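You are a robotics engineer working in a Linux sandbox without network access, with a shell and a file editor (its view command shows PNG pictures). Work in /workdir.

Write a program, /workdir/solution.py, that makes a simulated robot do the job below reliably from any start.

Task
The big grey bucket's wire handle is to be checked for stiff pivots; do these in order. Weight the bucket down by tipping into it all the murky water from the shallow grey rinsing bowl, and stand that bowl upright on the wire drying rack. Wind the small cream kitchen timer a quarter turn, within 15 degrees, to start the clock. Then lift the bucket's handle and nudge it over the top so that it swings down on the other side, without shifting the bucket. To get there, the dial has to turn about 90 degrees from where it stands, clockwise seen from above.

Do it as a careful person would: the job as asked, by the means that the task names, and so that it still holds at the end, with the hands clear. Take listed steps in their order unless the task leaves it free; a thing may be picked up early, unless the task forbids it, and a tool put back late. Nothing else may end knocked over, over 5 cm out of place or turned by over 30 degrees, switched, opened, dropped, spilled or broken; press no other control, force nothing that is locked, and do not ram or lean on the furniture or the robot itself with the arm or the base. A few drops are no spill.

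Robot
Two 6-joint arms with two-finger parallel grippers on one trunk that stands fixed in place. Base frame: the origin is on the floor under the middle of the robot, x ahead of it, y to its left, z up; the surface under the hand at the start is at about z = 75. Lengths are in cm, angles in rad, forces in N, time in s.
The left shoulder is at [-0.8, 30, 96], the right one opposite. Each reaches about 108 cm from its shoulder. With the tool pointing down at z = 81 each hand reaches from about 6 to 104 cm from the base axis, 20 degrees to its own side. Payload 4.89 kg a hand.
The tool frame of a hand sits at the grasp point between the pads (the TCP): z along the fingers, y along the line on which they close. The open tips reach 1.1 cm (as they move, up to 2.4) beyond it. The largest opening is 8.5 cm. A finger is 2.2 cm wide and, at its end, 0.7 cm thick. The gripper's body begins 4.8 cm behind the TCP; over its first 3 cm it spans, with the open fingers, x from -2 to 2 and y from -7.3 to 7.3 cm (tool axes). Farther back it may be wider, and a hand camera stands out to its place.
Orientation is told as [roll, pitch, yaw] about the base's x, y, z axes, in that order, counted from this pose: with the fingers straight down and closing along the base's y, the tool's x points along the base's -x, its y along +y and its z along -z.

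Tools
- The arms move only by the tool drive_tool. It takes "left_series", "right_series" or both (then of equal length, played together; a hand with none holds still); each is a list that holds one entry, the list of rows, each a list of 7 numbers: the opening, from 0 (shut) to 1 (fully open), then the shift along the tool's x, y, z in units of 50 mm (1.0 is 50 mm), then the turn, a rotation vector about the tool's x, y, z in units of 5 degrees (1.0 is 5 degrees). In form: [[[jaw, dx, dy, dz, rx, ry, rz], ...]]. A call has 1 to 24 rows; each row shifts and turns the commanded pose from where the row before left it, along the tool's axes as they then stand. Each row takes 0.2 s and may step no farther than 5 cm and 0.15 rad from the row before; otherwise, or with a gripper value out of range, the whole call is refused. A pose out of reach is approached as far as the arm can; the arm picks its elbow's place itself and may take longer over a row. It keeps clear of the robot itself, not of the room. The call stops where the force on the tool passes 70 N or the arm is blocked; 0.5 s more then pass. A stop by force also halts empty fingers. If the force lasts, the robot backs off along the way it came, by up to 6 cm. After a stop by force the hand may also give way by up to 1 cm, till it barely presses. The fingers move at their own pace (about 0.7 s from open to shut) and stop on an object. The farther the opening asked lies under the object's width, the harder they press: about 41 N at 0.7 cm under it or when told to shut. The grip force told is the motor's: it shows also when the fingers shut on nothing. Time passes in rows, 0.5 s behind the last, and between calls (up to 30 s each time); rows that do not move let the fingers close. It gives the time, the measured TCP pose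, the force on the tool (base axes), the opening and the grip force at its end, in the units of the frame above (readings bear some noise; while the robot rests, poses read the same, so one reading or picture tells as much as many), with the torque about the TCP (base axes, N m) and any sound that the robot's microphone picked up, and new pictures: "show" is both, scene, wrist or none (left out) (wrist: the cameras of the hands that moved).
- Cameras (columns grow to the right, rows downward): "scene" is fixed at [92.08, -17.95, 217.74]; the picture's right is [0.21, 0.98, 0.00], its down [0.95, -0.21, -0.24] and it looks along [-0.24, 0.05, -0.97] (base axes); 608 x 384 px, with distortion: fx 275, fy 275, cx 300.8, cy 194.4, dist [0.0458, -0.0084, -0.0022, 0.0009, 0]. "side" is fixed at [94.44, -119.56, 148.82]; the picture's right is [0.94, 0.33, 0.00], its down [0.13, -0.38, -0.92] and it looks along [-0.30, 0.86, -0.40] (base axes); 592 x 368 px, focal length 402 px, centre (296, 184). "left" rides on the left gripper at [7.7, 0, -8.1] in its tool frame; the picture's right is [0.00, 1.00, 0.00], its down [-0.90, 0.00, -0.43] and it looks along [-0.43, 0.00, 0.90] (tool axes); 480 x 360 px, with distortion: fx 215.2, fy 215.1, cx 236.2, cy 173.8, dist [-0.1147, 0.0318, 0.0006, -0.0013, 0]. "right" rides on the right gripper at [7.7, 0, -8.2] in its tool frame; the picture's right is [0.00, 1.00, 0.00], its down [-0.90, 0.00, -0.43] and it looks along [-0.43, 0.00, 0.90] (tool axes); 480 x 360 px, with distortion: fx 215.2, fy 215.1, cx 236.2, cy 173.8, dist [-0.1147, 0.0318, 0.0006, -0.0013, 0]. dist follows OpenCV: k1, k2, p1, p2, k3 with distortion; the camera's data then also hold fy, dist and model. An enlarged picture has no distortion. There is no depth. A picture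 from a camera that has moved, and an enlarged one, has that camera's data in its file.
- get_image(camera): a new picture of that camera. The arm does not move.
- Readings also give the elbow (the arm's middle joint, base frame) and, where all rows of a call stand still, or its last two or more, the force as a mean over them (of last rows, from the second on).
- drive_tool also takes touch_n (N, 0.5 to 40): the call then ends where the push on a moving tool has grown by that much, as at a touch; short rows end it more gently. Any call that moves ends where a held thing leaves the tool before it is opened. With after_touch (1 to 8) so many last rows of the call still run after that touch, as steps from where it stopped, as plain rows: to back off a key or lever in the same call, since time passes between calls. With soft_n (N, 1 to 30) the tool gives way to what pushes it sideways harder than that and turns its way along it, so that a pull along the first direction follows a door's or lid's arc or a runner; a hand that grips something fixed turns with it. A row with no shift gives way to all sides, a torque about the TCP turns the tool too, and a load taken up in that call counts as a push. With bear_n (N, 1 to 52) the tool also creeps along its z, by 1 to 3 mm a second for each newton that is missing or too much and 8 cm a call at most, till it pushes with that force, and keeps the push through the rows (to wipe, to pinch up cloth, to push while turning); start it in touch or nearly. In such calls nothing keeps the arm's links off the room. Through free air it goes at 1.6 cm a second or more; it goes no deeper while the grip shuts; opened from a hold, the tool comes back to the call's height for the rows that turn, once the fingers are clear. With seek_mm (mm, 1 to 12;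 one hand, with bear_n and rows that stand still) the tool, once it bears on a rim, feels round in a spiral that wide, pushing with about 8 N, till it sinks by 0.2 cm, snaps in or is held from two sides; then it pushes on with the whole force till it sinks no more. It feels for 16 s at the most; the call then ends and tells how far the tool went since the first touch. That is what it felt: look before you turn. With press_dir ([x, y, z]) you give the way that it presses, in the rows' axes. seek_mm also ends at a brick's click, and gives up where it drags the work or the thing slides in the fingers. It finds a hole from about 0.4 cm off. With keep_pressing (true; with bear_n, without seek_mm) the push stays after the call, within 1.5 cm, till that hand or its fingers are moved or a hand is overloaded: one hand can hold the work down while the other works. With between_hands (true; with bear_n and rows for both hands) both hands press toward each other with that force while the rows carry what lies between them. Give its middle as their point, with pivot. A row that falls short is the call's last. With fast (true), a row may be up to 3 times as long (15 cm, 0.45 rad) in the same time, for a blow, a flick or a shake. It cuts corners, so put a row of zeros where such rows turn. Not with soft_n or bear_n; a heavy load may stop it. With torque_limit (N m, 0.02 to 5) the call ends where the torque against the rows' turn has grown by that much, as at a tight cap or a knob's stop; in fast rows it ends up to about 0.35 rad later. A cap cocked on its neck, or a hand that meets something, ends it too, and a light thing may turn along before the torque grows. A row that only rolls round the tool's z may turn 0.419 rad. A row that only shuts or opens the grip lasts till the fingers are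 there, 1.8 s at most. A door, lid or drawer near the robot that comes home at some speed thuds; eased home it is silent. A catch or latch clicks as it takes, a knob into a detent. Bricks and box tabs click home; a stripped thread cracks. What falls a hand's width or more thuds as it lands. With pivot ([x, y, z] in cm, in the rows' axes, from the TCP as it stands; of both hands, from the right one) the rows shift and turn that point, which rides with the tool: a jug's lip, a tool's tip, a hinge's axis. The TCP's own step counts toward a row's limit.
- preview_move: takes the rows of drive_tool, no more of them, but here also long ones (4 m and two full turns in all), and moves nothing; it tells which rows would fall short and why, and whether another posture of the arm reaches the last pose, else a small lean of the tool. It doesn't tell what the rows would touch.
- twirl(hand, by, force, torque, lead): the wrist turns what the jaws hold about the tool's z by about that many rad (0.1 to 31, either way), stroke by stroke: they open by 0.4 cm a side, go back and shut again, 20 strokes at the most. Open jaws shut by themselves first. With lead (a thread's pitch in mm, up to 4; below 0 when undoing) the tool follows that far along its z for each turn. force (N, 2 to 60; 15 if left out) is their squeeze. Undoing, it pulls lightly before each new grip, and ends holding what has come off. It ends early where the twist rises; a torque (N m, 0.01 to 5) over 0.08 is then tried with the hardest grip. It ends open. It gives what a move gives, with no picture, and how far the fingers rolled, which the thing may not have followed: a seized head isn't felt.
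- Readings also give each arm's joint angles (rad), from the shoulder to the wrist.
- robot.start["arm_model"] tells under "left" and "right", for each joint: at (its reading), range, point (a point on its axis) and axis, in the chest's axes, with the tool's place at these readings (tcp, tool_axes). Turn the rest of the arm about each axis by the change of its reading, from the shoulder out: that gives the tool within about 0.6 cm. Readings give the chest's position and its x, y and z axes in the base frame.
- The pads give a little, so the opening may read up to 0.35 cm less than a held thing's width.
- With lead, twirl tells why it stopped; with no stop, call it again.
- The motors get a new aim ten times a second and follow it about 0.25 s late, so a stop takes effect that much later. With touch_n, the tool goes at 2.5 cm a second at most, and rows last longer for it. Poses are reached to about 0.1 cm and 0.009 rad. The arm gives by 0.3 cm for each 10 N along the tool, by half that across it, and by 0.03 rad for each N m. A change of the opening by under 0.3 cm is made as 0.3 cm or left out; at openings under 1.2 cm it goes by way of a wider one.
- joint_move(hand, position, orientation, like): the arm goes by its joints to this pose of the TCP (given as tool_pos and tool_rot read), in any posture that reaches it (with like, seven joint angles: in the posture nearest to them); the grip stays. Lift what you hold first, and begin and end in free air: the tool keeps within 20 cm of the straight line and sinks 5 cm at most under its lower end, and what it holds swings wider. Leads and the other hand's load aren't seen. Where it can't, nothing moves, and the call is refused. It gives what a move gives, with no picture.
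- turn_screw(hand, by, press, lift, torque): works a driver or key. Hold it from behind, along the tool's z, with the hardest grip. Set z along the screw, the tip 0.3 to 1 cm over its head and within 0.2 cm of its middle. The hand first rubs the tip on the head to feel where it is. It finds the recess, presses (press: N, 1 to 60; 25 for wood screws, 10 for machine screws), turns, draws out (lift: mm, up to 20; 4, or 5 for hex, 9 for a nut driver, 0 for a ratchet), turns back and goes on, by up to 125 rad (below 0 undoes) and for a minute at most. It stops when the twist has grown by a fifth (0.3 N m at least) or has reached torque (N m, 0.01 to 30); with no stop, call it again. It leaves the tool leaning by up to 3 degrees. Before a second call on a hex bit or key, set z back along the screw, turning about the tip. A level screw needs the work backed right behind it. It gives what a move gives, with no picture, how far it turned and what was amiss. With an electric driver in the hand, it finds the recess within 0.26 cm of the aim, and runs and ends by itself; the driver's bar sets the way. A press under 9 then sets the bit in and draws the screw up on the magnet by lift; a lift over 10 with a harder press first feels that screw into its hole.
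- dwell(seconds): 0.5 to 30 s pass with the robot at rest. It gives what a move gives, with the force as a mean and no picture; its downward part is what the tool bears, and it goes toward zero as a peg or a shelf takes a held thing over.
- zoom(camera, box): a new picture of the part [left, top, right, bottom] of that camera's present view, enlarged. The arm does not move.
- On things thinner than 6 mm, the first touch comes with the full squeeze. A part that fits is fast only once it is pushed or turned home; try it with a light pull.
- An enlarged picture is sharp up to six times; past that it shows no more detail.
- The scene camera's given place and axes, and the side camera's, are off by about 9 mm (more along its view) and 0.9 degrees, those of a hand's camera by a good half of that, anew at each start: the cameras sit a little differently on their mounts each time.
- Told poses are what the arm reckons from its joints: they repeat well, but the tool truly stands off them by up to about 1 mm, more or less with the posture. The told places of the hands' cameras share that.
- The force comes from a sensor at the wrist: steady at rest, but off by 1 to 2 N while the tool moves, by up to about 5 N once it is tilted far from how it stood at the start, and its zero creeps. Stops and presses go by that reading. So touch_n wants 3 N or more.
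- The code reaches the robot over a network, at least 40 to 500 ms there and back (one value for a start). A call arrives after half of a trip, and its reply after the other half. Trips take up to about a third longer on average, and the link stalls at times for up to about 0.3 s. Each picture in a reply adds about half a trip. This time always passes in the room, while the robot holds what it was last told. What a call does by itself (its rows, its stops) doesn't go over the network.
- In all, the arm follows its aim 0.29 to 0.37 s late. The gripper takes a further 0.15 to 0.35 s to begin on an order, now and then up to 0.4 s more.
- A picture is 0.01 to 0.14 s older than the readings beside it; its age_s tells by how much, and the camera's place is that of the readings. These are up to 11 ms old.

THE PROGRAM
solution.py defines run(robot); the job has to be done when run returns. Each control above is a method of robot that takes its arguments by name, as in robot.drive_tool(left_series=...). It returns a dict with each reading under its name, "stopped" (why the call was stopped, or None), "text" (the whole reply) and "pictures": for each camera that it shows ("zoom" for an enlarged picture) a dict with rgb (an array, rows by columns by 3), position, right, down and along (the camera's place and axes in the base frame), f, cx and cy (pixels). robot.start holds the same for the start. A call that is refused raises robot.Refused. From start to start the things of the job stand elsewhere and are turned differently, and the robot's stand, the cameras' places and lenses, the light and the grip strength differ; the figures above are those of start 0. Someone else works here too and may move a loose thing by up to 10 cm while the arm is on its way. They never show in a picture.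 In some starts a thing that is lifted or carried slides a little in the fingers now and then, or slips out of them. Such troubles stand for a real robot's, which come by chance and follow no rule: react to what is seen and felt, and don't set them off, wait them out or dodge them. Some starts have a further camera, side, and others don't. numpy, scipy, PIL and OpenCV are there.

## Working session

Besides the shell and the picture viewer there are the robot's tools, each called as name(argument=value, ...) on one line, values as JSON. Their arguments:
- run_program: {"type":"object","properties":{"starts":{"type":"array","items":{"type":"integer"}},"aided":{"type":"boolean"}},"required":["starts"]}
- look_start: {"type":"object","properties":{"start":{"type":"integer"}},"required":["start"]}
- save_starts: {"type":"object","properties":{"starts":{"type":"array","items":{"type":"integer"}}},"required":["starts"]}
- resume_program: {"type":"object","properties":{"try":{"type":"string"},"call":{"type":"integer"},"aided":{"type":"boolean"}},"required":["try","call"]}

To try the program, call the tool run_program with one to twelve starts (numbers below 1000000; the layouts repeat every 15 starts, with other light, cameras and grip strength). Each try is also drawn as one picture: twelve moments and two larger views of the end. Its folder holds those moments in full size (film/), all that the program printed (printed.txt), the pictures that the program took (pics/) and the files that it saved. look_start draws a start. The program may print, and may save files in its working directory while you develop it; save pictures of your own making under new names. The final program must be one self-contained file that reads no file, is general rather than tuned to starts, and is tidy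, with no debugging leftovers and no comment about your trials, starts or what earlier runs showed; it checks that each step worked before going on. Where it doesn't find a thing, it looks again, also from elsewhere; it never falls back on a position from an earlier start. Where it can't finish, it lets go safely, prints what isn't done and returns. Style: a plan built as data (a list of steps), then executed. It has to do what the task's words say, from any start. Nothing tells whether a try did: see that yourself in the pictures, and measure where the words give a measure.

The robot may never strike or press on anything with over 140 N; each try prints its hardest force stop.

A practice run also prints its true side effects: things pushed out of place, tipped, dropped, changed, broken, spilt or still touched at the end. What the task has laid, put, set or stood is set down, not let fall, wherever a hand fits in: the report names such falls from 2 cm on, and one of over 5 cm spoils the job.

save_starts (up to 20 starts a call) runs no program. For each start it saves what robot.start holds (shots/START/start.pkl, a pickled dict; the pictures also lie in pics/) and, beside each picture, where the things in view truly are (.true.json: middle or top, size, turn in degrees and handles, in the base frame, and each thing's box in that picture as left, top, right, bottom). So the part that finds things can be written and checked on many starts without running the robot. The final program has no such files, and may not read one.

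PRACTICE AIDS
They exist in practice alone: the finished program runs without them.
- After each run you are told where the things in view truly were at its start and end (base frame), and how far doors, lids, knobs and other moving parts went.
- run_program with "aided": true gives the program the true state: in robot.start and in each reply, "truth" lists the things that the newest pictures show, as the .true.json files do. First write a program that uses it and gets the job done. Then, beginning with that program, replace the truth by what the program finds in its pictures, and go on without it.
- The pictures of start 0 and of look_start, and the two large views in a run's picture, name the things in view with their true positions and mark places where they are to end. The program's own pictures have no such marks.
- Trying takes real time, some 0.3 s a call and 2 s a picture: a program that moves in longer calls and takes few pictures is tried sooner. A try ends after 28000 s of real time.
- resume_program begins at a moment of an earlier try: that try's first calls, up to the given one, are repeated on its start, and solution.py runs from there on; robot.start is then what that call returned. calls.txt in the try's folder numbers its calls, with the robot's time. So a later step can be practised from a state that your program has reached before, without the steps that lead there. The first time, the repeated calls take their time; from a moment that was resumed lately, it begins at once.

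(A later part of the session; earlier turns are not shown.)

View /workdir/pics/m0.png

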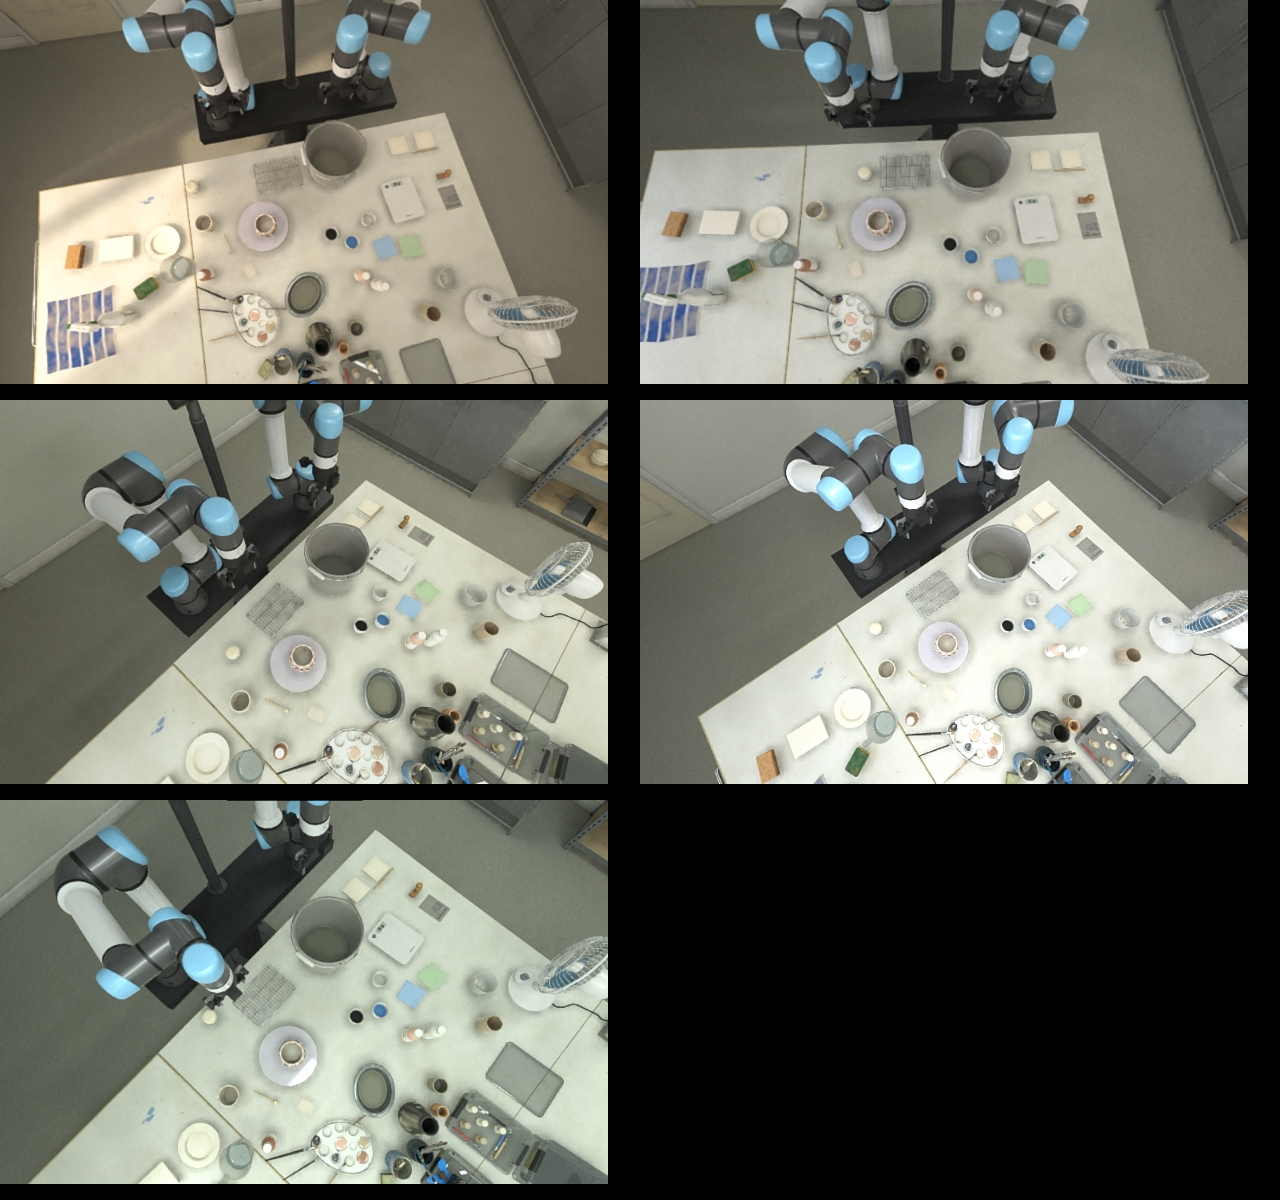

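View /workdir/pics/m1.png

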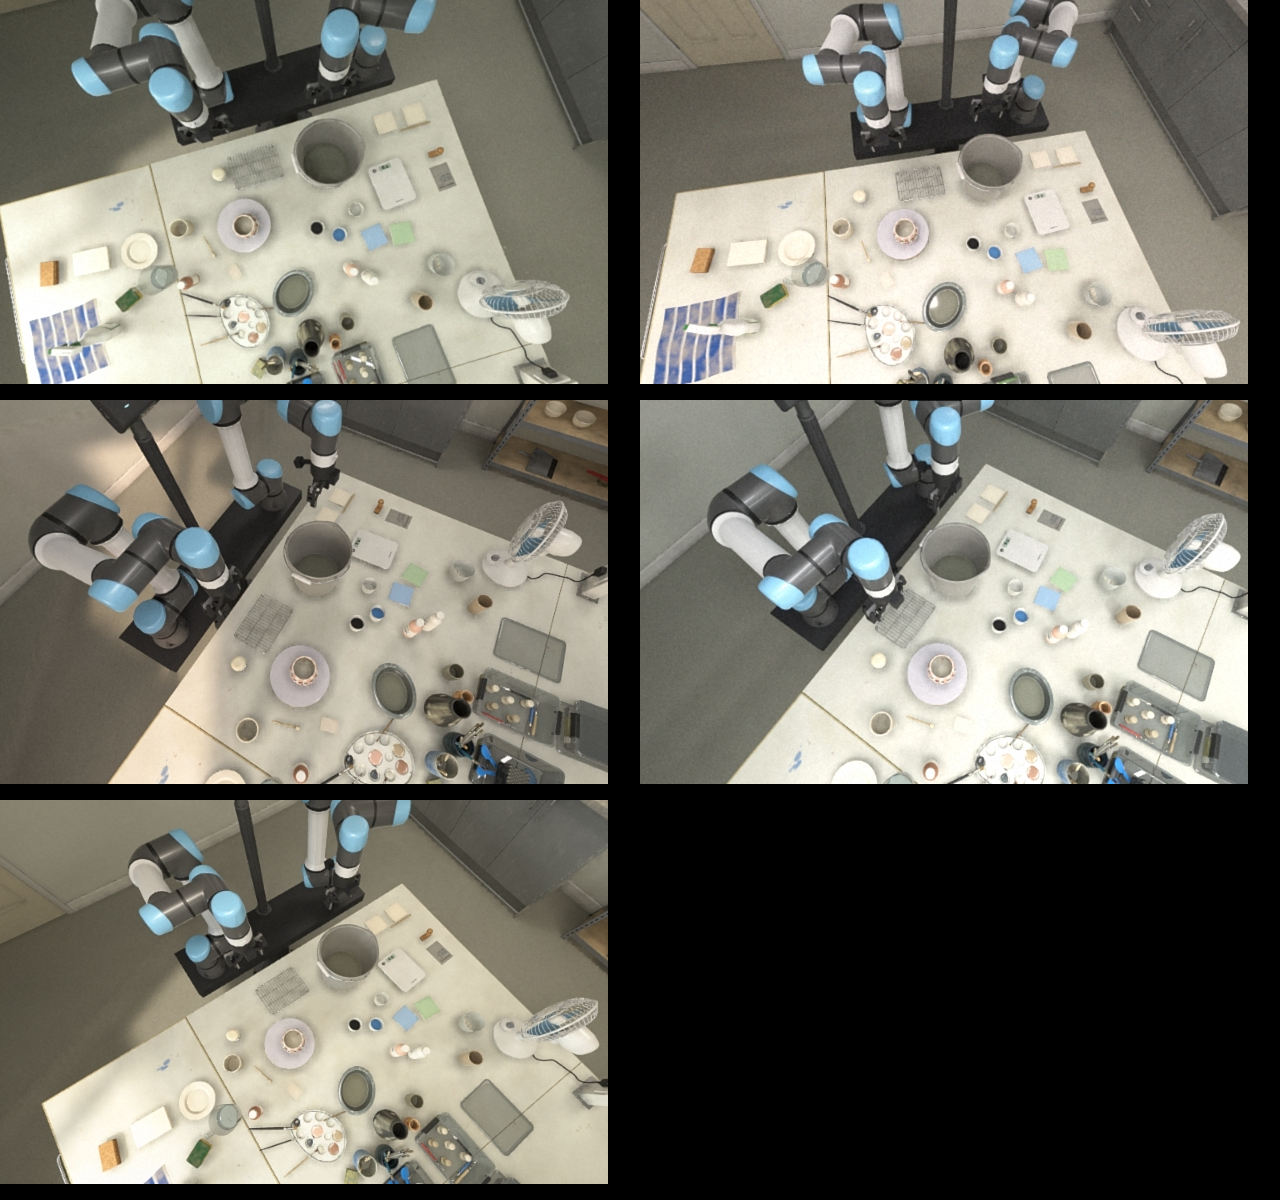

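View /workdir/pics/m2.png

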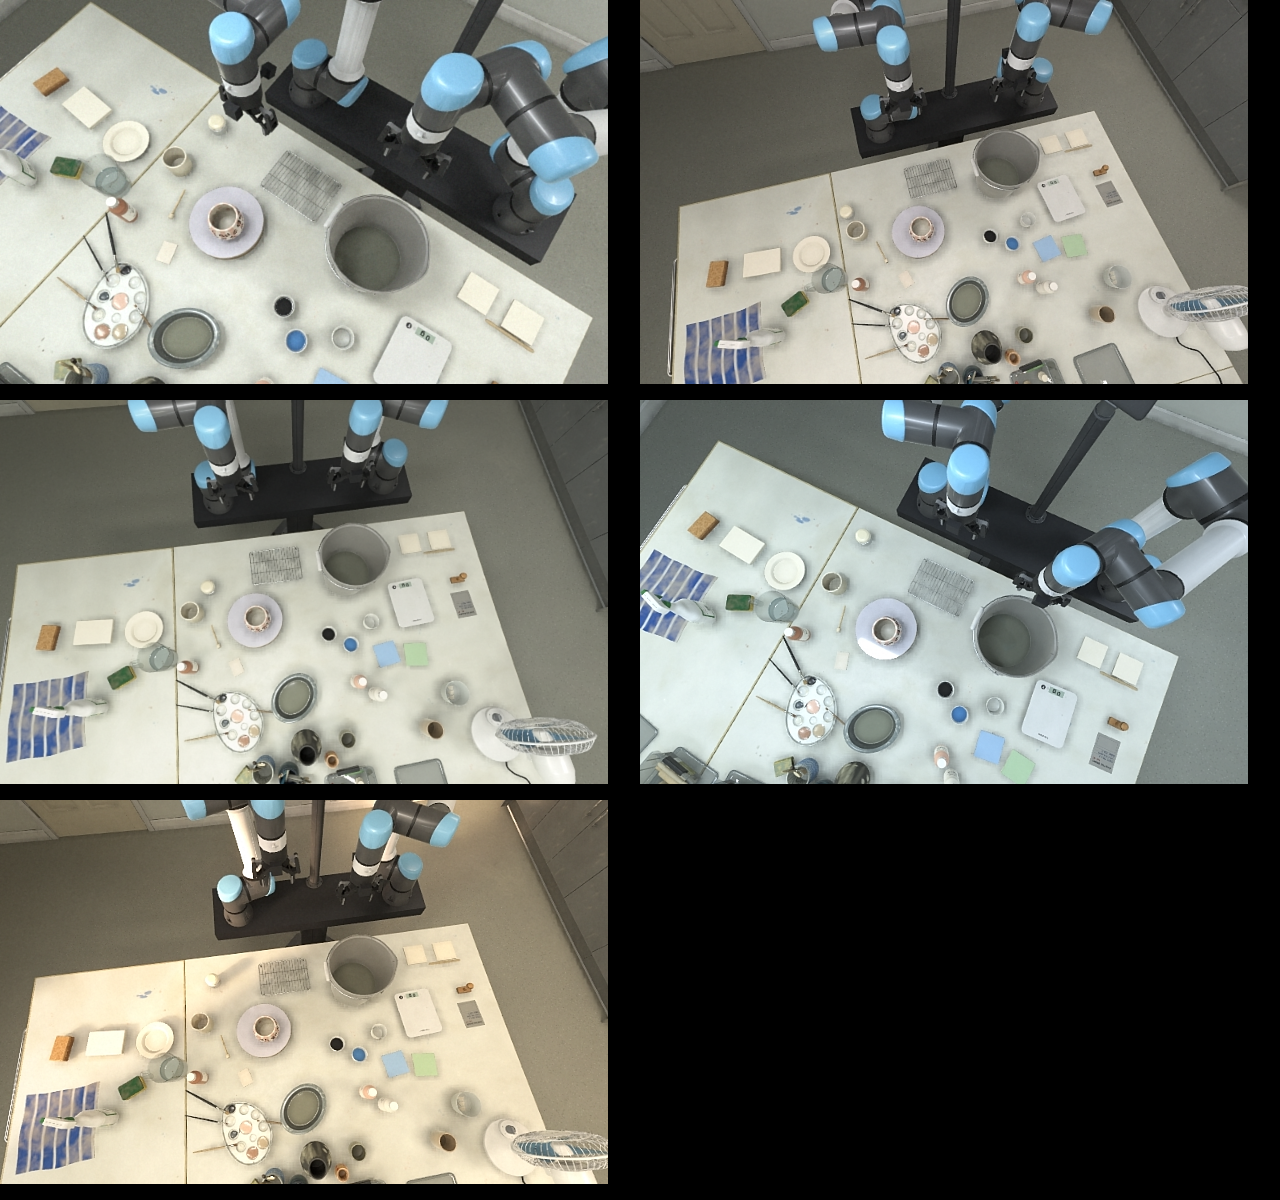

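```bash
mkdir -p /workdir/dev && cd /workdir/dev && cat > base.py <<'E'
import numpy as np, cv2, pickle, time
from scipy.spatial.transform import Rotation as Rot
np.set_printoptions(precision=2, suppress=True, linewidth=160)
R0 = np.diag([-1.0, 1.0, -1.0])
def unit(v):
    v = np.asarray(v, float); return v / np.linalg.norm(v)
def rot(axis, deg):
    return Rot.from_rotvec(unit(axis) * np.radians(deg)).as_matrix()
def rpy2R(r): return Rot.from_euler('xyz', r).as_matrix() @ R0
def R2rpy(R): return Rot.from_matrix(R @ R0.T).as_euler('xyz')
def frame(z, y):
    z = unit(z); y = unit(np.asarray(y, float) - z * np.dot(y, z))
    return np.column_stack([np.cross(y, z), y, z])
X, Y, Z = np.eye(3)
class Bot:
    def __init__(s, robot):
        s.r = robot; s.last = robot.start; s.n = 0
        s.jaw = {h: min(1.0, s.last[h + '_grip_width'] / 8.5) for h in ('left', 'right')}
    def pose(s, h):
        return np.array(s.last[h + '_tool_pos'], float), rpy2R(s.last[h + '_tool_rot'])
    def take(s, rep):
        s.last = {**s.last, **rep}; return rep
    def rows(s, h, way, step, turn, jaw):
        p, R = s.pose(h); out = []
        for q, S in way:
            q = np.asarray(q, float); w = Rot.from_matrix(R.T @ S).as_rotvec()
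            n = max(1, int(np.ceil(max(np.linalg.norm(q - p) / step, np.linalg.norm(w) / turn))))
            d = (q - p) / n; dR = Rot.from_rotvec(w / n).as_matrix()
            for i in range(n):
                out.append([jaw, *(R.T @ d / 5), *(np.degrees(w / n) / 5)]); R = R @ dR
            p = q
        return [[float(x) for x in r] for r in out]
    def go(s, h, way, step=4.5, turn=0.14, jaw=None, **kw):
        if jaw is not None: s.jaw[h] = jaw
        rows = s.rows(h, way, step, turn, s.jaw[h])
        for i in range(0, len(rows), 24):
            rep = s.take(s.r.drive_tool(**{h + '_series': [rows[i:i + 24]]}, **kw))
            if rep['stopped']: print('STOP', rep['stopped']); break
        p, R = s.pose(h)
        print(h, 't', s.last['t'], 'at', p, 'err', p - way[-1][0], 'rot', np.degrees(Rot.from_matrix(R @ way[-1][1].T).as_rotvec()), 'F', s.last[h + '_contact_force'], 'M', s.last[h + '_moment'], 'w', s.last[h + '_grip_width'])
        return rep
    def grip(s, h, jaw, n=1):
        s.jaw[h] = jaw
        rep = s.take(s.r.drive_tool(**{h + '_series': [[[jaw, 0, 0, 0, 0, 0, 0]] * n]}))
        print('grip', s.last[h + '_grip_width'], s.last[h + '_grasp_force'], 'F', s.last[h + '_contact_force'], 'M', s.last[h + '_moment'])
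        return rep
    def pic(s, cam, name=None):
        rep = s.take(s.r.get_image(camera=cam)); p = rep['pictures'][cam]
        if name: pickle.dump({**p, 'truth': rep.get('truth')}, open(name + '.pkl', 'wb'))
        return p
    def zoom(s, cam, P, rad, name=None):
        c = s.last_cam(cam)
        u = project(c, P); r = rad * c['f'] / np.dot(np.asarray(P) - c['position'], c['along'])
        H, W = c['rgb'].shape[:2]
        box = [int(max(0, u[0] - r)), int(max(0, u[1] - r * .75)), int(min(W, u[0] + r)), int(min(H, u[1] + r * .75))]
        rep = s.take(s.r.zoom(camera=cam, box=box)); p = rep['pictures']['zoom']
        if name: pickle.dump({**p, 'truth': rep.get('truth')}, open(name + '.pkl', 'wb'))
        return p
    def last_cam(s, cam):
        if cam in ('scene', 'side') and cam in s.r.start.get('pictures', {}): return s.r.start['pictures'][cam]
        return s.pic(cam)
def project(c, P):
    d = np.asarray(P, float) - c['position']
    z = d @ c['along']; x = d @ c['right'] / z; y = d @ c['down'] / z
    k = c.get('dist')
    if k is not None:
        r2 = x * x + y * y; g = 1 + k[0] * r2 + k[1] * r2 ** 2 + k[4] * r2 ** 3
        x, y = x * g + 2 * k[2] * x * y + k[3] * (r2 + 2 * x * x), y * g + k[2] * (r2 + 2 * y * y) + 2 * k[3] * x * y
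    return np.stack([c['f'] * x + c['cx'], c.get('fy', c['f']) * y + c['cy']], -1)
CAM = np.array([7.7, 0, -8.15]); CAMDIR = unit([-0.43, 0, 0.903])
def view(P, dist, az, down):
    """tool pose so that the camera looks at P from dist, heading az, 'down' degrees below level"""
    a = rot(Z, az) @ rot(Y, down) @ X
    Rc = frame(a, rot(Z, az) @ Y)
    R = Rc @ frame(CAMDIR, Y).T
    return np.asarray(P, float) - a * dist - R @ CAM, R
def truth(rep):
    t = rep['truth']
    if isinstance(t, dict): t = t['things']
    return {x['name']: x for x in t}
E
cat > e1.py <<'E'
def run(robot):
    b = Bot(robot); T = truth(robot.start); print(T)
    bowl = np.array(T['grey rinsing bowl']['centre']); dial = np.array(T['dial']['centre']); buck = np.array(T['slop bucket']['centre'])
    b.zoom('side', bowl, 16, 'side_bowl'); b.zoom('side', dial, 10, 'side_dial'); b.zoom('side', buck + [0, 0, 5], 24, 'side_bucket')
    b.zoom('scene', bowl, 18, 'scene_bowl')
    b.go('right', [view(dial, 24, 0, 90)]); b.zoom('right', dial, 7, 'dial_top')
    b.go('right', [view(dial, 26, -20, 50)]); b.zoom('right', dial, 7, 'dial_obl')
    b.go('right', [(np.array([45, -40, 115]), R0)])
    h = np.array(T['slop bucket handle']['handles'][0])
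    b.go('right', [view(h, 30, 70, 35)]); b.zoom('right', h, 18, 'handle_obl')
    b.go('right', [(np.array([45, -30, 125]), R0), view(h, 30, 20, 85)]); b.zoom('right', h, 18, 'handle_top')
    b.go('right', [view(bowl, 35, 15, 60)]); b.zoom('right', bowl, 15, 'bowl_a')
    rep = b.go('right', [view(bowl, 28, 40, 45)]); b.zoom('right', bowl, 15, 'bowl_b')
    print(rep['text'])
E
cat base.py e1.py > ../solution.py
```

```text
(no output)
```

run_program(starts=[0], aided=true)

```text
start 0: the program ran to its end; ended at 25 s after 23 calls; force stops 0; side effects: none; picture: runs/002_start0/film.png
truly, at the start (base frame, cm): grey rinsing bowl middle [104.7, -17.0, 78.2], turned -50.0 degrees; slop bucket middle [44.6, 9.9, 88.2], turned -1.0 degrees; wire drying rack top [43.0, -18.0, 77.2], turned -90.0 degrees; dial middle [40.9, -62.6, 79.8], turned to 0.0 degrees (shut 0.0, open 355.0); slop bucket handle middle [44.3, -3.4, 98.8], turned to 93.0 degrees (shut 93.0, open -93.0)
truly, at the end (base frame, cm): grey rinsing bowl middle [104.7, -17.0, 78.2], turned -50.0 degrees; slop bucket middle [44.6, 9.9, 88.2], turned -1.0 degrees; wire drying rack top [43.0, -18.0, 77.2], turned -90.0 degrees; dial middle [40.9, -62.6, 79.8], turned to 0.0 degrees (shut 0.0, open 355.0); slop bucket handle middle [44.3, -3.4, 98.8], turned to 93.0 degrees (shut 93.0, open -93.0); wooden round brush middle [108.8, -30.3, 76.1], turned -105.0 degrees; small test tile middle [88.6, -41.1, 75.2], turned -72.0 degrees; tall smoky vase middle [123.5, -14.7, 85.8], turned -90.0 degrees; paint palette middle [110.8, -41.9, 75.6], turned -90.0 degrees; leopard spotted pot middle [69.7, -28.7, 84.5], turned -90.0 degrees; wide glaze brush middle [126.6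, -31.3, 85.5], turned 175.0 degrees; thick grey brush middle [126.6, -33.2, 85.7], turned -171.0 degrees; lilac turntable middle [68.9, -30.4, 78.2], turned to -0.0 degrees (shut 0.0, open 360.0); pale wooden modelling tool middle [127.8, -34.7, 85.4], turned -151.0 degrees; pale blue brush middle [130.3, -23.7, 85.5], turned -133.0 degrees; banding wheel middle [68.9, -30.4, 76.1], turned -90.0 degrees
truly, parts that move: dial turns from 0 (shut) to 355 (open) degrees: 0 at the start, 0 to 0 on the way, 0 at the end; slop bucket handle turns from 93 (shut) to -93 (open) degrees: 93 at the start, 93 to 93 on the way, 93 at the end; lilac turntable turns from 0 (shut) to 360 (open) degrees: -0 at the start, -0 to -0 on the way, -0 at the end
owl', 'centre': [104.7, -17.0, 78.2], 'size': [21.8, 17.0, 6.4], 'yaw': -50.0, 'tilt': 0, 'foot_top_z': [75.0, 81.4]}, 'slop bucket': {'name': 'slop bucket', 'centre': [44.6, 9.9, 88.2], 'size': [28.0, 27.6, 26.5], 'yaw': -1.0, 'tilt': 0, 'foot_top_z': [75.0, 101.5]}, 'wire drying rack': {'name': 'wire drying rack', 'top': [43.0, -18.0, 77.2], 'size': [20.0, 14.0], 'yaw': -90.0}, 'dial': {'name': 'dial', 'centre': [40.9, -62.6, 79.8], 'moves': 'turns', 'axis': [0.0, 0.0, -1.0], 'pivot': [40.9, -62.6, 78.9], 'now': 0.0, 'shut_open': [0.0, 355.0]}, 'slop bucket handle': {'name': 'slop bucket handle', 'centre': [44.3, -3.4, 98.8], 'handles': [[44.3, -4.7, 98.7]], 'moves': 'turns', 'axis': [1.0, -0.02, 0.0], 'pivot': [44.6, 9.9, 99.5], 'now': 93.0, 'shut_open': [93.0, -93.0]}}
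right t 4.5 at [ 44.33 -62.6   93.14] err [-0.02  0.    0.01] rot [ 0.1   0.32 -0.34] F [-1.1, -0.9, -0.1] M [0.12, -0.1, -0.09] w 8.53
right t 7.2 at [ 34.1  -60.17  93.7 ] err [-0.02 -0.04 -0.06] rot [-0.27 -0.41  0.38] F [-0.4, 0.1, 0.1] M [-0.03, -0.06, 0.02] w 8.53
right t 10.1 at [ 44.9  -40.08 115.02] err [-0.1  -0.08  0.02] rot [ 0.   -0.17  0.  ] F [-0.3, -0.2, 0.6] M [0.03, -0.05, -0.02] w 8.53
right t 13.2 at [ 39.69 -17.69 112.72] err [0.13 0.03 0.11] rot [ 0.02  0.15 -0.01] F [-0.1, -1.9, 0.2] M [0.23, -0.05, 0.03] w 8.53
right t 17.9 at [ 45.92  -4.14 118.27] err [-0.02 -0.04  0.01] rot [0.08 0.08 0.07] F [-1.0, 0.4, -0.3] M [-0.04, -0.1, 0.01] w 8.53
right t 21.8 at [ 90.1  -17.72 102.82] err [-5.73  1.66  1.82] rot [-0.59  2.58  0.59] F [-1.2, -0.5, -0.3] M [0.05, -0.16, 0.0] w 8.53
right t 24.1 at [ 97.19 -23.34  93.01] err [ 0.01 -0.03  0.12] rot [-0.07  0.09  0.11] F [0.4, 0.0, -0.2] M [-0.03, 0.02, 0.01] w 8.53
t: 24.1
left_tool_pos: [37.88, 8.54, 130.31]
left_tool_rot: [0.0, 0.0, 0.0]
left_contact_force: [0.4, 0.7, -0.1]
left_moment: [-0.11, 0.05, 0.03]
left_grip_width: 8.53
left_grasp_force: 0.1
left_joint angles: [0.515, -0.037, 0.0, 1.187, 1.15, 1.571, 0.515]
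left_elbow: [4.3, 42.2, 138.5]
right_tool_pos: [97.19, -23.34, 93.01]
right_tool_rot: [0.0, -0.339, 0.7]
right_contact_force: [0.4, 0.0, -0.2]
right_moment: [-0.03, 0.02, 0.01]
right_grip_width: 8.53
right_grasp_force: 0.0
right_joint angles: [0.002, 1.031, 0.0, 0.656, 1.951, 1.356, -0.67]
right_elbow: [42.52, -41.28, 117.79]
right joints allow a turn about the tool's z of: [3.665, -2.269]
chest position: [-0.0, 0.01, 96.01]
chest axes: [[1.0, -0.0001, -0.0001], [0.0001, 1.0, 0.0001], [0.0001, -0.0001, 1.0]]
```

```bash
cd /workdir/runs/002_start0; ls . pics film; cat calls.txt; python3 -c "
import pickle
p=pickle.load(open('dial_top.pkl','rb')); print({k:(v if k!='rgb' else v.shape) for k,v in p.items()})"
```

```text
.:
bowl_a.pkl
bowl_b.pkl
calls.txt
dial_obl.pkl
dial_top.pkl
film
film.png
handle_obl.pkl
handle_top.pkl
pics
printed.txt
scene_bowl.pkl
side_bowl.pkl
side_bucket.pkl
side_dial.pkl
solution.py

film:
00_0s.png
01_0s.png
02_7s.png
03_7s.png
04_13s.png
05_13s.png
06_18s.png
07_18s.png
08_24s.png
09_24s.png
10_25s.png
11_25s.png

pics:
000_left.json
000_left.png
000_right.json
000_right.png
000_scene.json
000_scene.png
000_side.json
000_side.png
001_zoom.json
001_zoom.png
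002_zoom.json
002_zoom.png
003_zoom.json
003_zoom.png
004_zoom.json
004_zoom.png
006_right.json
006_right.png
007_zoom.json
007_zoom.png
010_right.json
010_right.png
011_zoom.json
011_zoom.png
015_right.json
015_right.png
016_zoom.json
016_zoom.png
018_right.json
018_right.png
019_zoom.json
019_zoom.png
022_right.json
022_right.png
023_zoom.json
023_zoom.png
026_right.json
026_right.png
027_zoom.json
027_zoom.png
1 0.1 s zoom
2 0.4 s zoom
3 0.8 s zoom
4 1.1 s zoom
5 4.5 s drive_tool
6 4.7 s get_image
7 5.0 s zoom
8 7.2 s drive_tool
9 7.4 s get_image
10 7.7 s zoom
11 10.1 s drive_tool
12 13.2 s drive_tool
13 13.4 s get_image
14 13.7 s zoom
15 17.9 s drive_tool
16 18.1 s get_image
17 18.4 s zoom
18 21.8 s drive_tool
19 22.0 s get_image
20 22.3 s zoom
21 24.1 s drive_tool
22 24.3 s get_image
23 24.6 s zoom
{'position': array([ 41.02, -62.54, 103.88]), 'right': array([ 5.7e-03,  1.0e+00, -7.0e-04]), 'down': array([ 1.    , -0.0057, -0.0041]), 'along': array([-4.1e-03, -7.0e-04, -1.0e+00]), 'f': 807.3, 'cx': 242.1, 'cy': 182.4, 'age_s': 0.03, 'rgb': (358, 480, 3), 'truth': [{'name': 'grey rinsing bowl', 'centre': [104.7, -17.0, 78.2], 'size': [21.8, 17.0, 6.4], 'yaw': -50.0, 'tilt': 0, 'foot_top_z': [75.0, 81.4]}, {'name': 'slop bucket', 'centre': [44.6, 9.9, 88.2], 'size': [28.0, 27.6, 26.5], 'yaw': -1.0, 'tilt': 0, 'foot_top_z': [75.0, 101.5]}, {'name': 'wire drying rack', 'top': [43.0, -18.0, 77.2], 'size': [20.0, 14.0], 'yaw': -90.0}, {'name': 'dial', 'centre': [40.9, -62.6, 79.8], 'moves': 'turns', 'axis': [0.0, 0.0, -1.0], 'pivot': [40.9, -62.6, 78.9], 'now': 0.0, 'shut_open': [0.0, 355.0]}, {'name': 'slop bucket handle', 'centre': [44.3, -3.4, 98.8], 'handles': [[44.3, -4.7, 98.7]], 'moves': 'turns', 'axis': [1.0, -0.02, 0.0], 'pivot': [44.6, 9.9, 99.5], 'now': 93.0, 'shut_open':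 [93.0, -93.0]}, {'name': 'kitchen timer', 'centre': [40.9, -62.6, 76.7], 'size': [6.2, 6.2, 3.4], 'yaw': -113.0, 'tilt': 0, 'foot_top_z': [75.0, 78.4]}, {'name': 'blank cup', 'centre': [62.0, -58.0, 79.5], 'size': [8.4, 8.2, 9.0], 'yaw': -90.0, 'tilt': 0, 'foot_top_z': [75.0, 84.0]}, {'name': 'blank plate', 'centre': [66.0, -81.0, 76.0], 'size': [17.0, 17.0, 2.0], 'yaw': -90.0, 'tilt': 0, 'foot_top_z': [75.0, 77.0]}, {'name': 'foam dabber', 'centre': [73.4, -49.6, 75.6], 'size': [11.6, 1.7, 1.7], 'yaw': 16.0, 'tilt': 3, 'foot_top_z': [74.4, 76.7]}, {'name': 'water jug', 'centre': [81.0, -73.0, 82.2], 'size': [17.3, 12.0, 14.5], 'yaw': -80.0, 'tilt': 0, 'foot_top_z': [75.0, 89.5], 'handles': [[82.4, -80.9, 83.0]]}, {'name': 'lid', 'centre': [86.2, -60.2, 89.3], 'size': [3.2, 3.2, 1.6], 'yaw': -100.0, 'tilt': 0, 'foot_top_z': [88.5, 90.1]}, {'name': 'lilac turntable', 'centre': [68.9, -30.4, 78.2], 'handles': [[56.2, -30.4, 78.2]], 'moves': 'turns', 'axis': [0.0, 0.0, 1.0], 'pivot': [68.9, -30.4, 78.0], 'now': -0.0, 'shut_open': [0.0, 360.0]}, {'name': 'leopard spotted pot', 'centre': [69.7, -28.7, 84.5], 'size': [11.6, 11.6, 10.5], 'yaw': -90.0, 'tilt': 0, 'foot_top_z': [79.2, 89.7]}, {'name': 'paint bottle', 'centre': [86.2, -60.2, 82.4], 'size': [5.4, 5.4, 14.8], 'yaw': -100.0, 'tilt': 0, 'foot_top_z': [75.0, 89.8]}, {'name': 'banding wheel', 'centre': [68.9, -30.4, 76.1], 'size': [24.9, 24.9, 2.2], 'yaw': -90.0, 'tilt': 0, 'foot_top_z': [75.0, 77.2]}]}
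```

```bash
cd /workdir; cat > dev/mont.py <<'E'
import sys
from PIL import Image, ImageDraw
out=sys.argv[1]; cols=int(sys.argv[2]); fs=sys.argv[3:]
ims=[Image.open(f).convert('RGB') for f in fs]
w=max(i.width for i in ims); h=max(i.height for i in ims)
W=Image.new('RGB',(w*cols,h*((len(ims)+cols-1)//cols)))
for k,i in enumerate(ims):
    W.paste(i,((k%cols)*w,(k//cols)*h)); ImageDraw.Draw(W).text(((k%cols)*w+3,(k//cols)*h+3),'/'.join(fs[k].split('/')[-3::2]),fill=(255,0,0))
W.save(out)
E
cd runs/002_start0/pics; python3 /workdir/dev/mont.py /workdir/pics/a.png 2 001_zoom.png 002_zoom.png 003_zoom.png 004_zoom.png;  python3 /workdir/dev/mont.py /workdir/pics/b.png 3 007_zoom.png 011_zoom.png 016_zoom.png 019_zoom.png 023_zoom.png 027_zoom.png
```

```text
(no output)
```

View /workdir/pics/a.png

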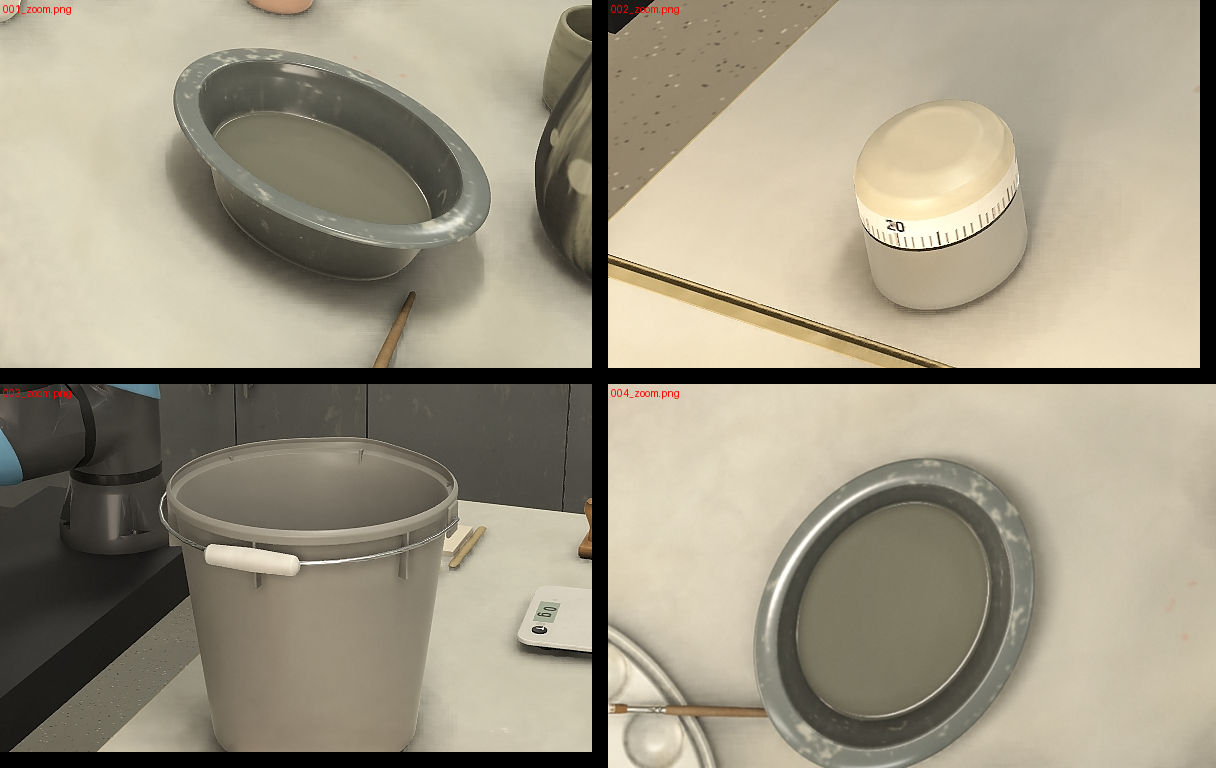

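View /workdir/pics/b.png

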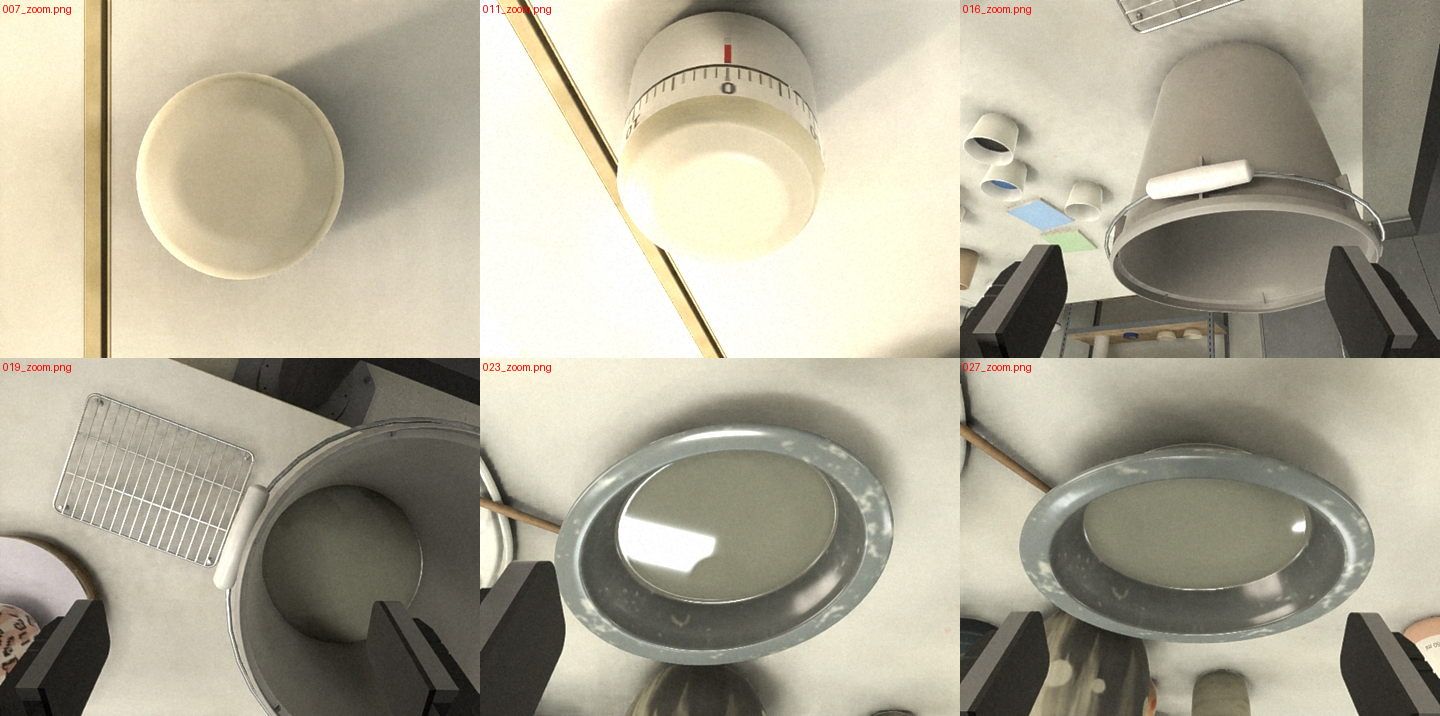

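```bash
cd /workdir/dev && cat >> base.py <<'E'
class Arm:
    def __init__(s, start, h):
        m = start['arm_model'][h]; k = [0, 1, 3, 4, 5, 6]
        A = np.array(start['chest axes']).T; o = np.array(start['chest position'])
        s.at = np.array(m['at'])[k]; s.range = np.array(m['range'])[k]
        s.point = np.array(m['point'])[k] @ A.T + o; s.axis = np.array([unit(a) for a in np.array(m['axis'])[k] @ A.T])
        s.tcp = A @ m['tcp'] + o; s.R = A @ np.array(m['tool_axes']).T
    def fk(s, q):
        R = np.eye(3); t = np.zeros(3); P = []; W = []
        Rs = Rot.from_rotvec(s.axis * (q - s.at)[:, None]).as_matrix()
        for p, a, Rj in zip(s.point, s.axis, Rs):
            P.append(R @ p + t); W.append(R @ a)
            t = t + R @ (p - Rj @ p); R = R @ Rj
        return R @ s.tcp + t, R @ s.R, np.array(P), np.array(W)
    def ik(s, p, R, q):
        q = np.array(q, float)
        for _ in range(40):
            pp, RR, P, W = s.fk(q)
            e = np.r_[p - pp, 30 * Rot.from_matrix(R @ RR.T).as_rotvec()]
            if np.linalg.norm(e) < 0.05: return q, True
            J = np.vstack([np.cross(W, pp - P).T, 30 * W.T])
            d = np.linalg.solve(J.T @ J + 1.0 * np.eye(6), J.T @ e)
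            q = np.clip(q + d * min(1, 0.3 / max(1e-9, np.abs(d).max())), s.range[:, 0], s.range[:, 1])
        return q, False
    def follow(s, q, way, verbose=False):
        p, R = s.fk(q)[:2]
        for t, S in way:
            w = Rot.from_matrix(R.T @ S).as_rotvec(); n = max(1, int(max(np.linalg.norm(t - p) / 4, np.linalg.norm(w) / .14)))
            for i in range(1, n + 1):
                q, ok = s.ik(p + (t - p) * i / n, R @ Rot.from_rotvec(w * i / n).as_matrix(), q)
            p, R = t, S
            if verbose: print(ok, np.array(t), np.degrees(q).round(), 'w1', s.fk(q)[2][3], 'w2', s.fk(q)[2][4])
        return q
def joints(rep, h): return np.array(rep[h + '_joint angles'])[[0, 1, 3, 4, 5, 6]]
E
cat > k1.py <<'E'
from base import *
st=pickle.load(open('/workdir/shots/0/start.pkl','rb'))
A=Arm(st,'right'); q0=joints(st,'right'); print(np.degrees(A.range))
print(A.fk(np.array([0.002, 1.031, 0.656, 1.951, 1.356, -0.67]))[0], [97.19, -23.34, 93.01])
for tilt in (20,45):
  for side in (1,-1):
    print('tilt',tilt,'side',side)
    def grasp(c,h,B=np.eye(3)):
        H=rot(Z,h)@B
        z=rot(Y,-tilt)@-Z
        return np.array(c)+H@np.array([-7.5,0,0]), H@frame(z,side*X)
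    way=[(np.array([70,-30,120]),grasp([0,0,0],40)[1]),grasp([104.7,-17,81],40),grasp([104.7,-17,110],40),grasp([50,0,112],30),grasp([47,10,115],30,rot(X,55)),grasp([47,10,115],30,rot(X,110)),grasp([47,10,115],30),grasp([38,-23,110],90),grasp([38,-23,83],90),grasp([38,-23,83],135),grasp([38,-23,83],180),grasp([38,-23,83],90),grasp([38,-23,83],60),grasp([38,-23,83],30),grasp([38,-23,83],0)]
    A.follow(q0,way,True)
E
python3 k1.py
```

```text
[[-170.  170.]
 [ -95.  112.]
 [   2.  164.]
 [ -66.  273.]
 [-170.  170.]
 [-175.  175.]]
[ 97.18 -23.24  93.1 ] [97.19, -23.34, 93.01]
tilt 20 side 1
True [ 70 -30 120] [ -7.  10.  76. 100.  76.  45.] w1 [ 52.52 -46.8  140.33] w2 [ 54.02 -34.18 140.33]
True [ 98.95 -21.82  81.  ] [  1.  68.  38. 122.  78.  53.] w1 [ 83.19 -40.01 101.02] w2 [ 82.98 -27.31 101.02]
False [ 98.95 -21.82 110.  ] [ 1. 73.  2. 72. 77. 53.] w1 [ 84.45 -40.08 118.73] w2 [ 84.26 -27.37 118.73]
True [ 43.5   -3.75 112.  ] [ 31.  -6. 106. 120.  90.  91.] w1 [ 34.89 -23.64 131.32] w2 [ 28.3  -12.77 131.32]
True [ 40.5    6.25 115.  ] [ 20.  -2. 113. 132.  35. 102.] w1 [ 38.34 -29.2  124.42] w2 [ 33.91 -17.29 124.42]
False [ 40.5    6.25 115.  ] [ 16.  36.  94. 273.  16. 175.] w1 [ 58.74 -25.76 105.2 ] w2 [ 55.16 -13.57 105.2 ]
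True [ 40.5    6.25 115.  ] [ 43.   2.  94. 115.  94. 102.] w1 [ 35.16 -13.61 134.4 ] w2 [ 26.46  -4.35 134.41]
True [ 38.  -30.5 110. ] [-19. -28. 117.  83.  71. -20.] w1 [ 24.48 -47.58 133.92] w2 [ 28.6  -35.56 133.92]
True [ 38.  -30.5  83. ] [-19.  -6. 149. 136.  71. -20.] w1 [ 24.48 -47.58 106.92] w2 [ 28.6  -35.56 106.91]
True [ 43.3 -28.3  83. ] [ -8.   9. 130. 123.  78. -54.] w1 [ 37.97 -45.49 108.52] w2 [ 39.63 -32.9  108.52]
True [ 45.5 -23.   83. ] [  7.  17. 118. 115.  88. -84.] w1 [ 45.88 -36.69 109.15] w2 [ 44.43 -24.07 109.15]
True [ 38.  -30.5  83. ] [-19.  -6. 149. 136.  71. -20.] w1 [ 24.49 -47.58 106.92] w2 [ 28.6  -35.56 106.92]
True [ 34.25 -29.5   83.  ] [-20. -17. 161. 147.  70.  10.] w1 [ 16.32 -45.08 105.14] w2 [ 20.76 -33.18 105.14]
False [ 31.5  -26.75  83.  ] [ -8. -19. 164. 164.  78.  54.] w1 [ 14.66 -42.43 104.09] w2 [ 16.33 -29.83 104.09]
True [ 30.5 -23.   83. ] [ 17.  -6. 162. 175.  96. 106.] w1 [ 16.89 -37.92 102.46] w2 [ 13.18 -25.77 102.46]
tilt 20 side -1
True [ 70 -30 120] [  -7.   10.   76.  100.   76. -135.] w1 [ 52.51 -46.79 140.33] w2 [ 54.01 -34.17 140.33]
True [ 98.95 -21.82  81.  ] [   1.   68.   38.  122.   78. -127.] w1 [ 83.18 -40.   101.02] w2 [ 82.97 -27.3  101.02]
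False [ 98.95 -21.82 110.  ] [   1.   73.    2.   72.   77. -127.] w1 [ 84.44 -40.07 118.77] w2 [ 84.24 -27.36 118.77]
True [ 43.5   -3.75 112.  ] [ 31.  -6. 106. 120.  90. -89.] w1 [ 34.89 -23.63 131.32] w2 [ 28.29 -12.76 131.32]
True [ 40.5    6.25 115.  ] [ 20.  -2. 113. 132.  35. -78.] w1 [ 38.34 -29.19 124.43] w2 [ 33.91 -17.28 124.43]
False [ 40.5    6.25 115.  ] [ 17.  36.  98. 273.  20.  73.] w1 [ 56.71 -25.81 102.7 ] w2 [ 53.01 -13.65 102.7 ]
True [ 40.5    6.25 115.  ] [ 43.   2.  94. 115.  94. -78.] w1 [ 35.16 -13.6  134.4 ] w2 [ 26.46  -4.35 134.41]
False [ 38.  -30.5 110. ] [ -19.  -28.  117.   83.   71. -175.] w1 [ 24.48 -47.56 133.92] w2 [ 28.59 -35.54 133.92]
False [ 38.  -30.5  83. ] [ -19.   -6.  149.  136.   71. -175.] w1 [ 24.48 -47.56 106.92] w2 [ 28.59 -35.54 106.92]
False [ 43.3 -28.3  83. ] [  -7.    9.  130.  123.   78. -175.] w1 [ 37.96 -45.47 108.52] w2 [ 39.61 -32.87 108.52]
False [ 45.5 -23.   83. ] [   7.   17.  118.  115.   88. -175.] w1 [ 45.87 -36.67 109.15] w2 [ 44.41 -24.05 109.15]
False [ 38.  -30.5  83. ] [ -19.   -6.  149.  136.   71. -175.] w1 [ 24.48 -47.56 106.92] w2 [ 28.59 -35.54 106.92]
True [ 34.25 -29.5   83.  ] [ -20.  -17.  161.  147.   70. -170.] w1 [ 16.31 -45.08 105.14] w2 [ 20.75 -33.17 105.14]
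False [ 31.5  -26.75  83.  ] [  -8.  -19.  164.  164.   78. -126.] w1 [ 14.66 -42.42 104.09] w2 [ 16.32 -29.82 104.09]
True [ 30.5 -23.   83. ] [ 17.  -6. 162. 175.  96. -74.] w1 [ 16.9  -37.91 102.46] w2 [ 13.18 -25.76 102.46]
tilt 45 side 1
True [ 70 -30 120] [-14.   2.  97. 130.  55.  46.] w1 [ 45.41 -51.21 132.06] w2 [ 48.52 -38.89 132.06]
True [ 98.95 -21.82  81.  ] [ -3.  65.  59. 160.  61.  57.] w1 [ 77.1  -45.08  92.21] w2 [ 77.78 -32.4   92.21]
True [ 98.95 -21.82 110.  ] [ -3.  49.  45. 130.  61.  57.] w1 [ 77.1  -45.08 121.21] w2 [ 77.78 -32.4  121.21]
True [ 43.5   -3.75 112.  ] [ 32. -11. 125. 159.  91.  91.] w1 [ 29.3  -26.84 122.04] w2 [ 22.65 -16.02 122.04]
True [ 40.5    6.25 115.  ] [ 25.  -2. 127. 183.  51. 132.] w1 [ 33.41 -28.19 116.29] w2 [ 27.95 -16.71 116.29]
False [ 40.5    6.25 115.  ] [ 22.  27. 123. 262.  41. 175.] w1 [ 41.91 -26.61  99.85] w2 [ 37.12 -14.84  99.85]
True [ 40.5    6.25 115.  ] [ 46.  -3. 112. 154. 101. 101.] w1 [ 29.81 -16.33 125.18] w2 [ 20.67  -7.5  125.18]
True [ 38.  -30.5 110. ] [-34. -25. 119.  64.  54. -44.] w1 [ 23.63 -53.19 132.04] w2 [ 30.8  -42.7  132.04]
True [ 38.  -30.5  83. ] [-34.   1. 148. 119.  54. -44.] w1 [ 23.64 -53.19 105.03] w2 [ 30.81 -42.7  105.03]
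True [ 43.3 -28.3  83. ] [-14.  19. 119.  98.  69. -67.] w1 [ 44.98 -50.91 106.63] w2 [ 48.03 -38.58 106.63]
True [ 45.5 -23.   83. ] [  6.  30. 100.  86.  86. -86.] w1 [ 56.79 -36.33 107.18] w2 [ 55.56 -23.68 107.18]
True [ 38.  -30.5  83. ] [-34.   1. 148. 119.  54. -44.] w1 [ 23.64 -53.19 105.03] w2 [ 30.81 -42.7  105.03]
False [ 34.25 -29.5   83.  ] [-49. -28. 164. 122.  48. -26.] w1 [ 11.24 -47.   105.38] w2 [ 20.87 -38.71 105.38]
False [ 31.5  -26.75  83.  ] [-78. -95. 160.  20.  49. -25.] w1 [  5.19 -35.07 109.12] w2 [ 17.6  -32.34 109.12]
False [ 30.5 -23.   83. ] [ 28.  46. 164. 257. 109. 110.] w1 [ 15.43 -36.27  91.66] w2 [  9.55 -25.01  91.67]
tilt 45 side -1
True [ 70 -30 120] [ -14.    2.   97.  130.   55. -134.] w1 [ 45.4  -51.2  132.06] w2 [ 48.51 -38.88 132.06]
True [ 98.95 -21.82  81.  ] [  -3.   65.   59.  160.   61. -123.] w1 [ 77.09 -45.08  92.21] w2 [ 77.77 -32.39  92.21]
True [ 98.95 -21.82 110.  ] [  -3.   49.   45.  130.   61. -123.] w1 [ 77.09 -45.08 121.21] w2 [ 77.77 -32.39 121.21]
True [ 43.5   -3.75 112.  ] [ 32. -11. 125. 159.  91. -89.] w1 [ 29.3  -26.83 122.04] w2 [ 22.65 -16.01 122.04]
True [ 40.5    6.25 115.  ] [ 25.  -2. 127. 183.  51. -48.] w1 [ 33.41 -28.18 116.3 ] w2 [ 27.95 -16.7  116.3 ]
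True [ 40.5    6.25 115.  ] [ 22.  27. 123. 262.  41.  31.] w1 [ 41.93 -26.63  99.84] w2 [ 37.14 -14.85  99.84]
True [ 40.5    6.25 115.  ] [ 46.  -3. 112. 154. 101. -79.] w1 [ 29.81 -16.32 125.18] w2 [ 20.67  -7.49 125.18]
False [ 38.  -30.5 110. ] [ -34.  -25.  119.   64.   54. -175.] w1 [ 23.63 -53.16 132.04] w2 [ 30.79 -42.66 132.03]
False [ 38.  -30.5  83. ] [ -34.    1.  148.  119.   54. -175.] w1 [ 23.63 -53.16 105.04] w2 [ 30.79 -42.66 105.03]
False [ 43.3 -28.3  83. ] [ -14.   19.  119.   98.   69. -175.] w1 [ 44.96 -50.89 106.63] w2 [ 48.01 -38.56 106.63]
False [ 45.5 -23.   83. ] [   6.   30.  101.   86.   86. -175.] w1 [ 56.78 -36.33 107.18] w2 [ 55.55 -23.68 107.18]
False [ 38.  -30.5  83. ] [ -34.    1.  148.  119.   54. -175.] w1 [ 23.63 -53.16 105.04] w2 [ 30.79 -42.66 105.03]
False [ 34.25 -29.5   83.  ] [ -50.  -29.  164.  120.   48. -175.] w1 [ 11.09 -47.02 105.45] w2 [ 20.86 -38.89 105.45]
False [ 31.5  -26.75  83.  ] [ -64.  -95.  163.   35.   47. -175.] w1 [  4.01 -36.3  106.98] w2 [ 15.44 -30.74 106.98]
False [ 30.5 -23.   83. ] [ 28.  46. 164. 257. 109. -70.] w1 [ 15.43 -36.26  91.68] w2 [  9.54 -25.    91.68]
```

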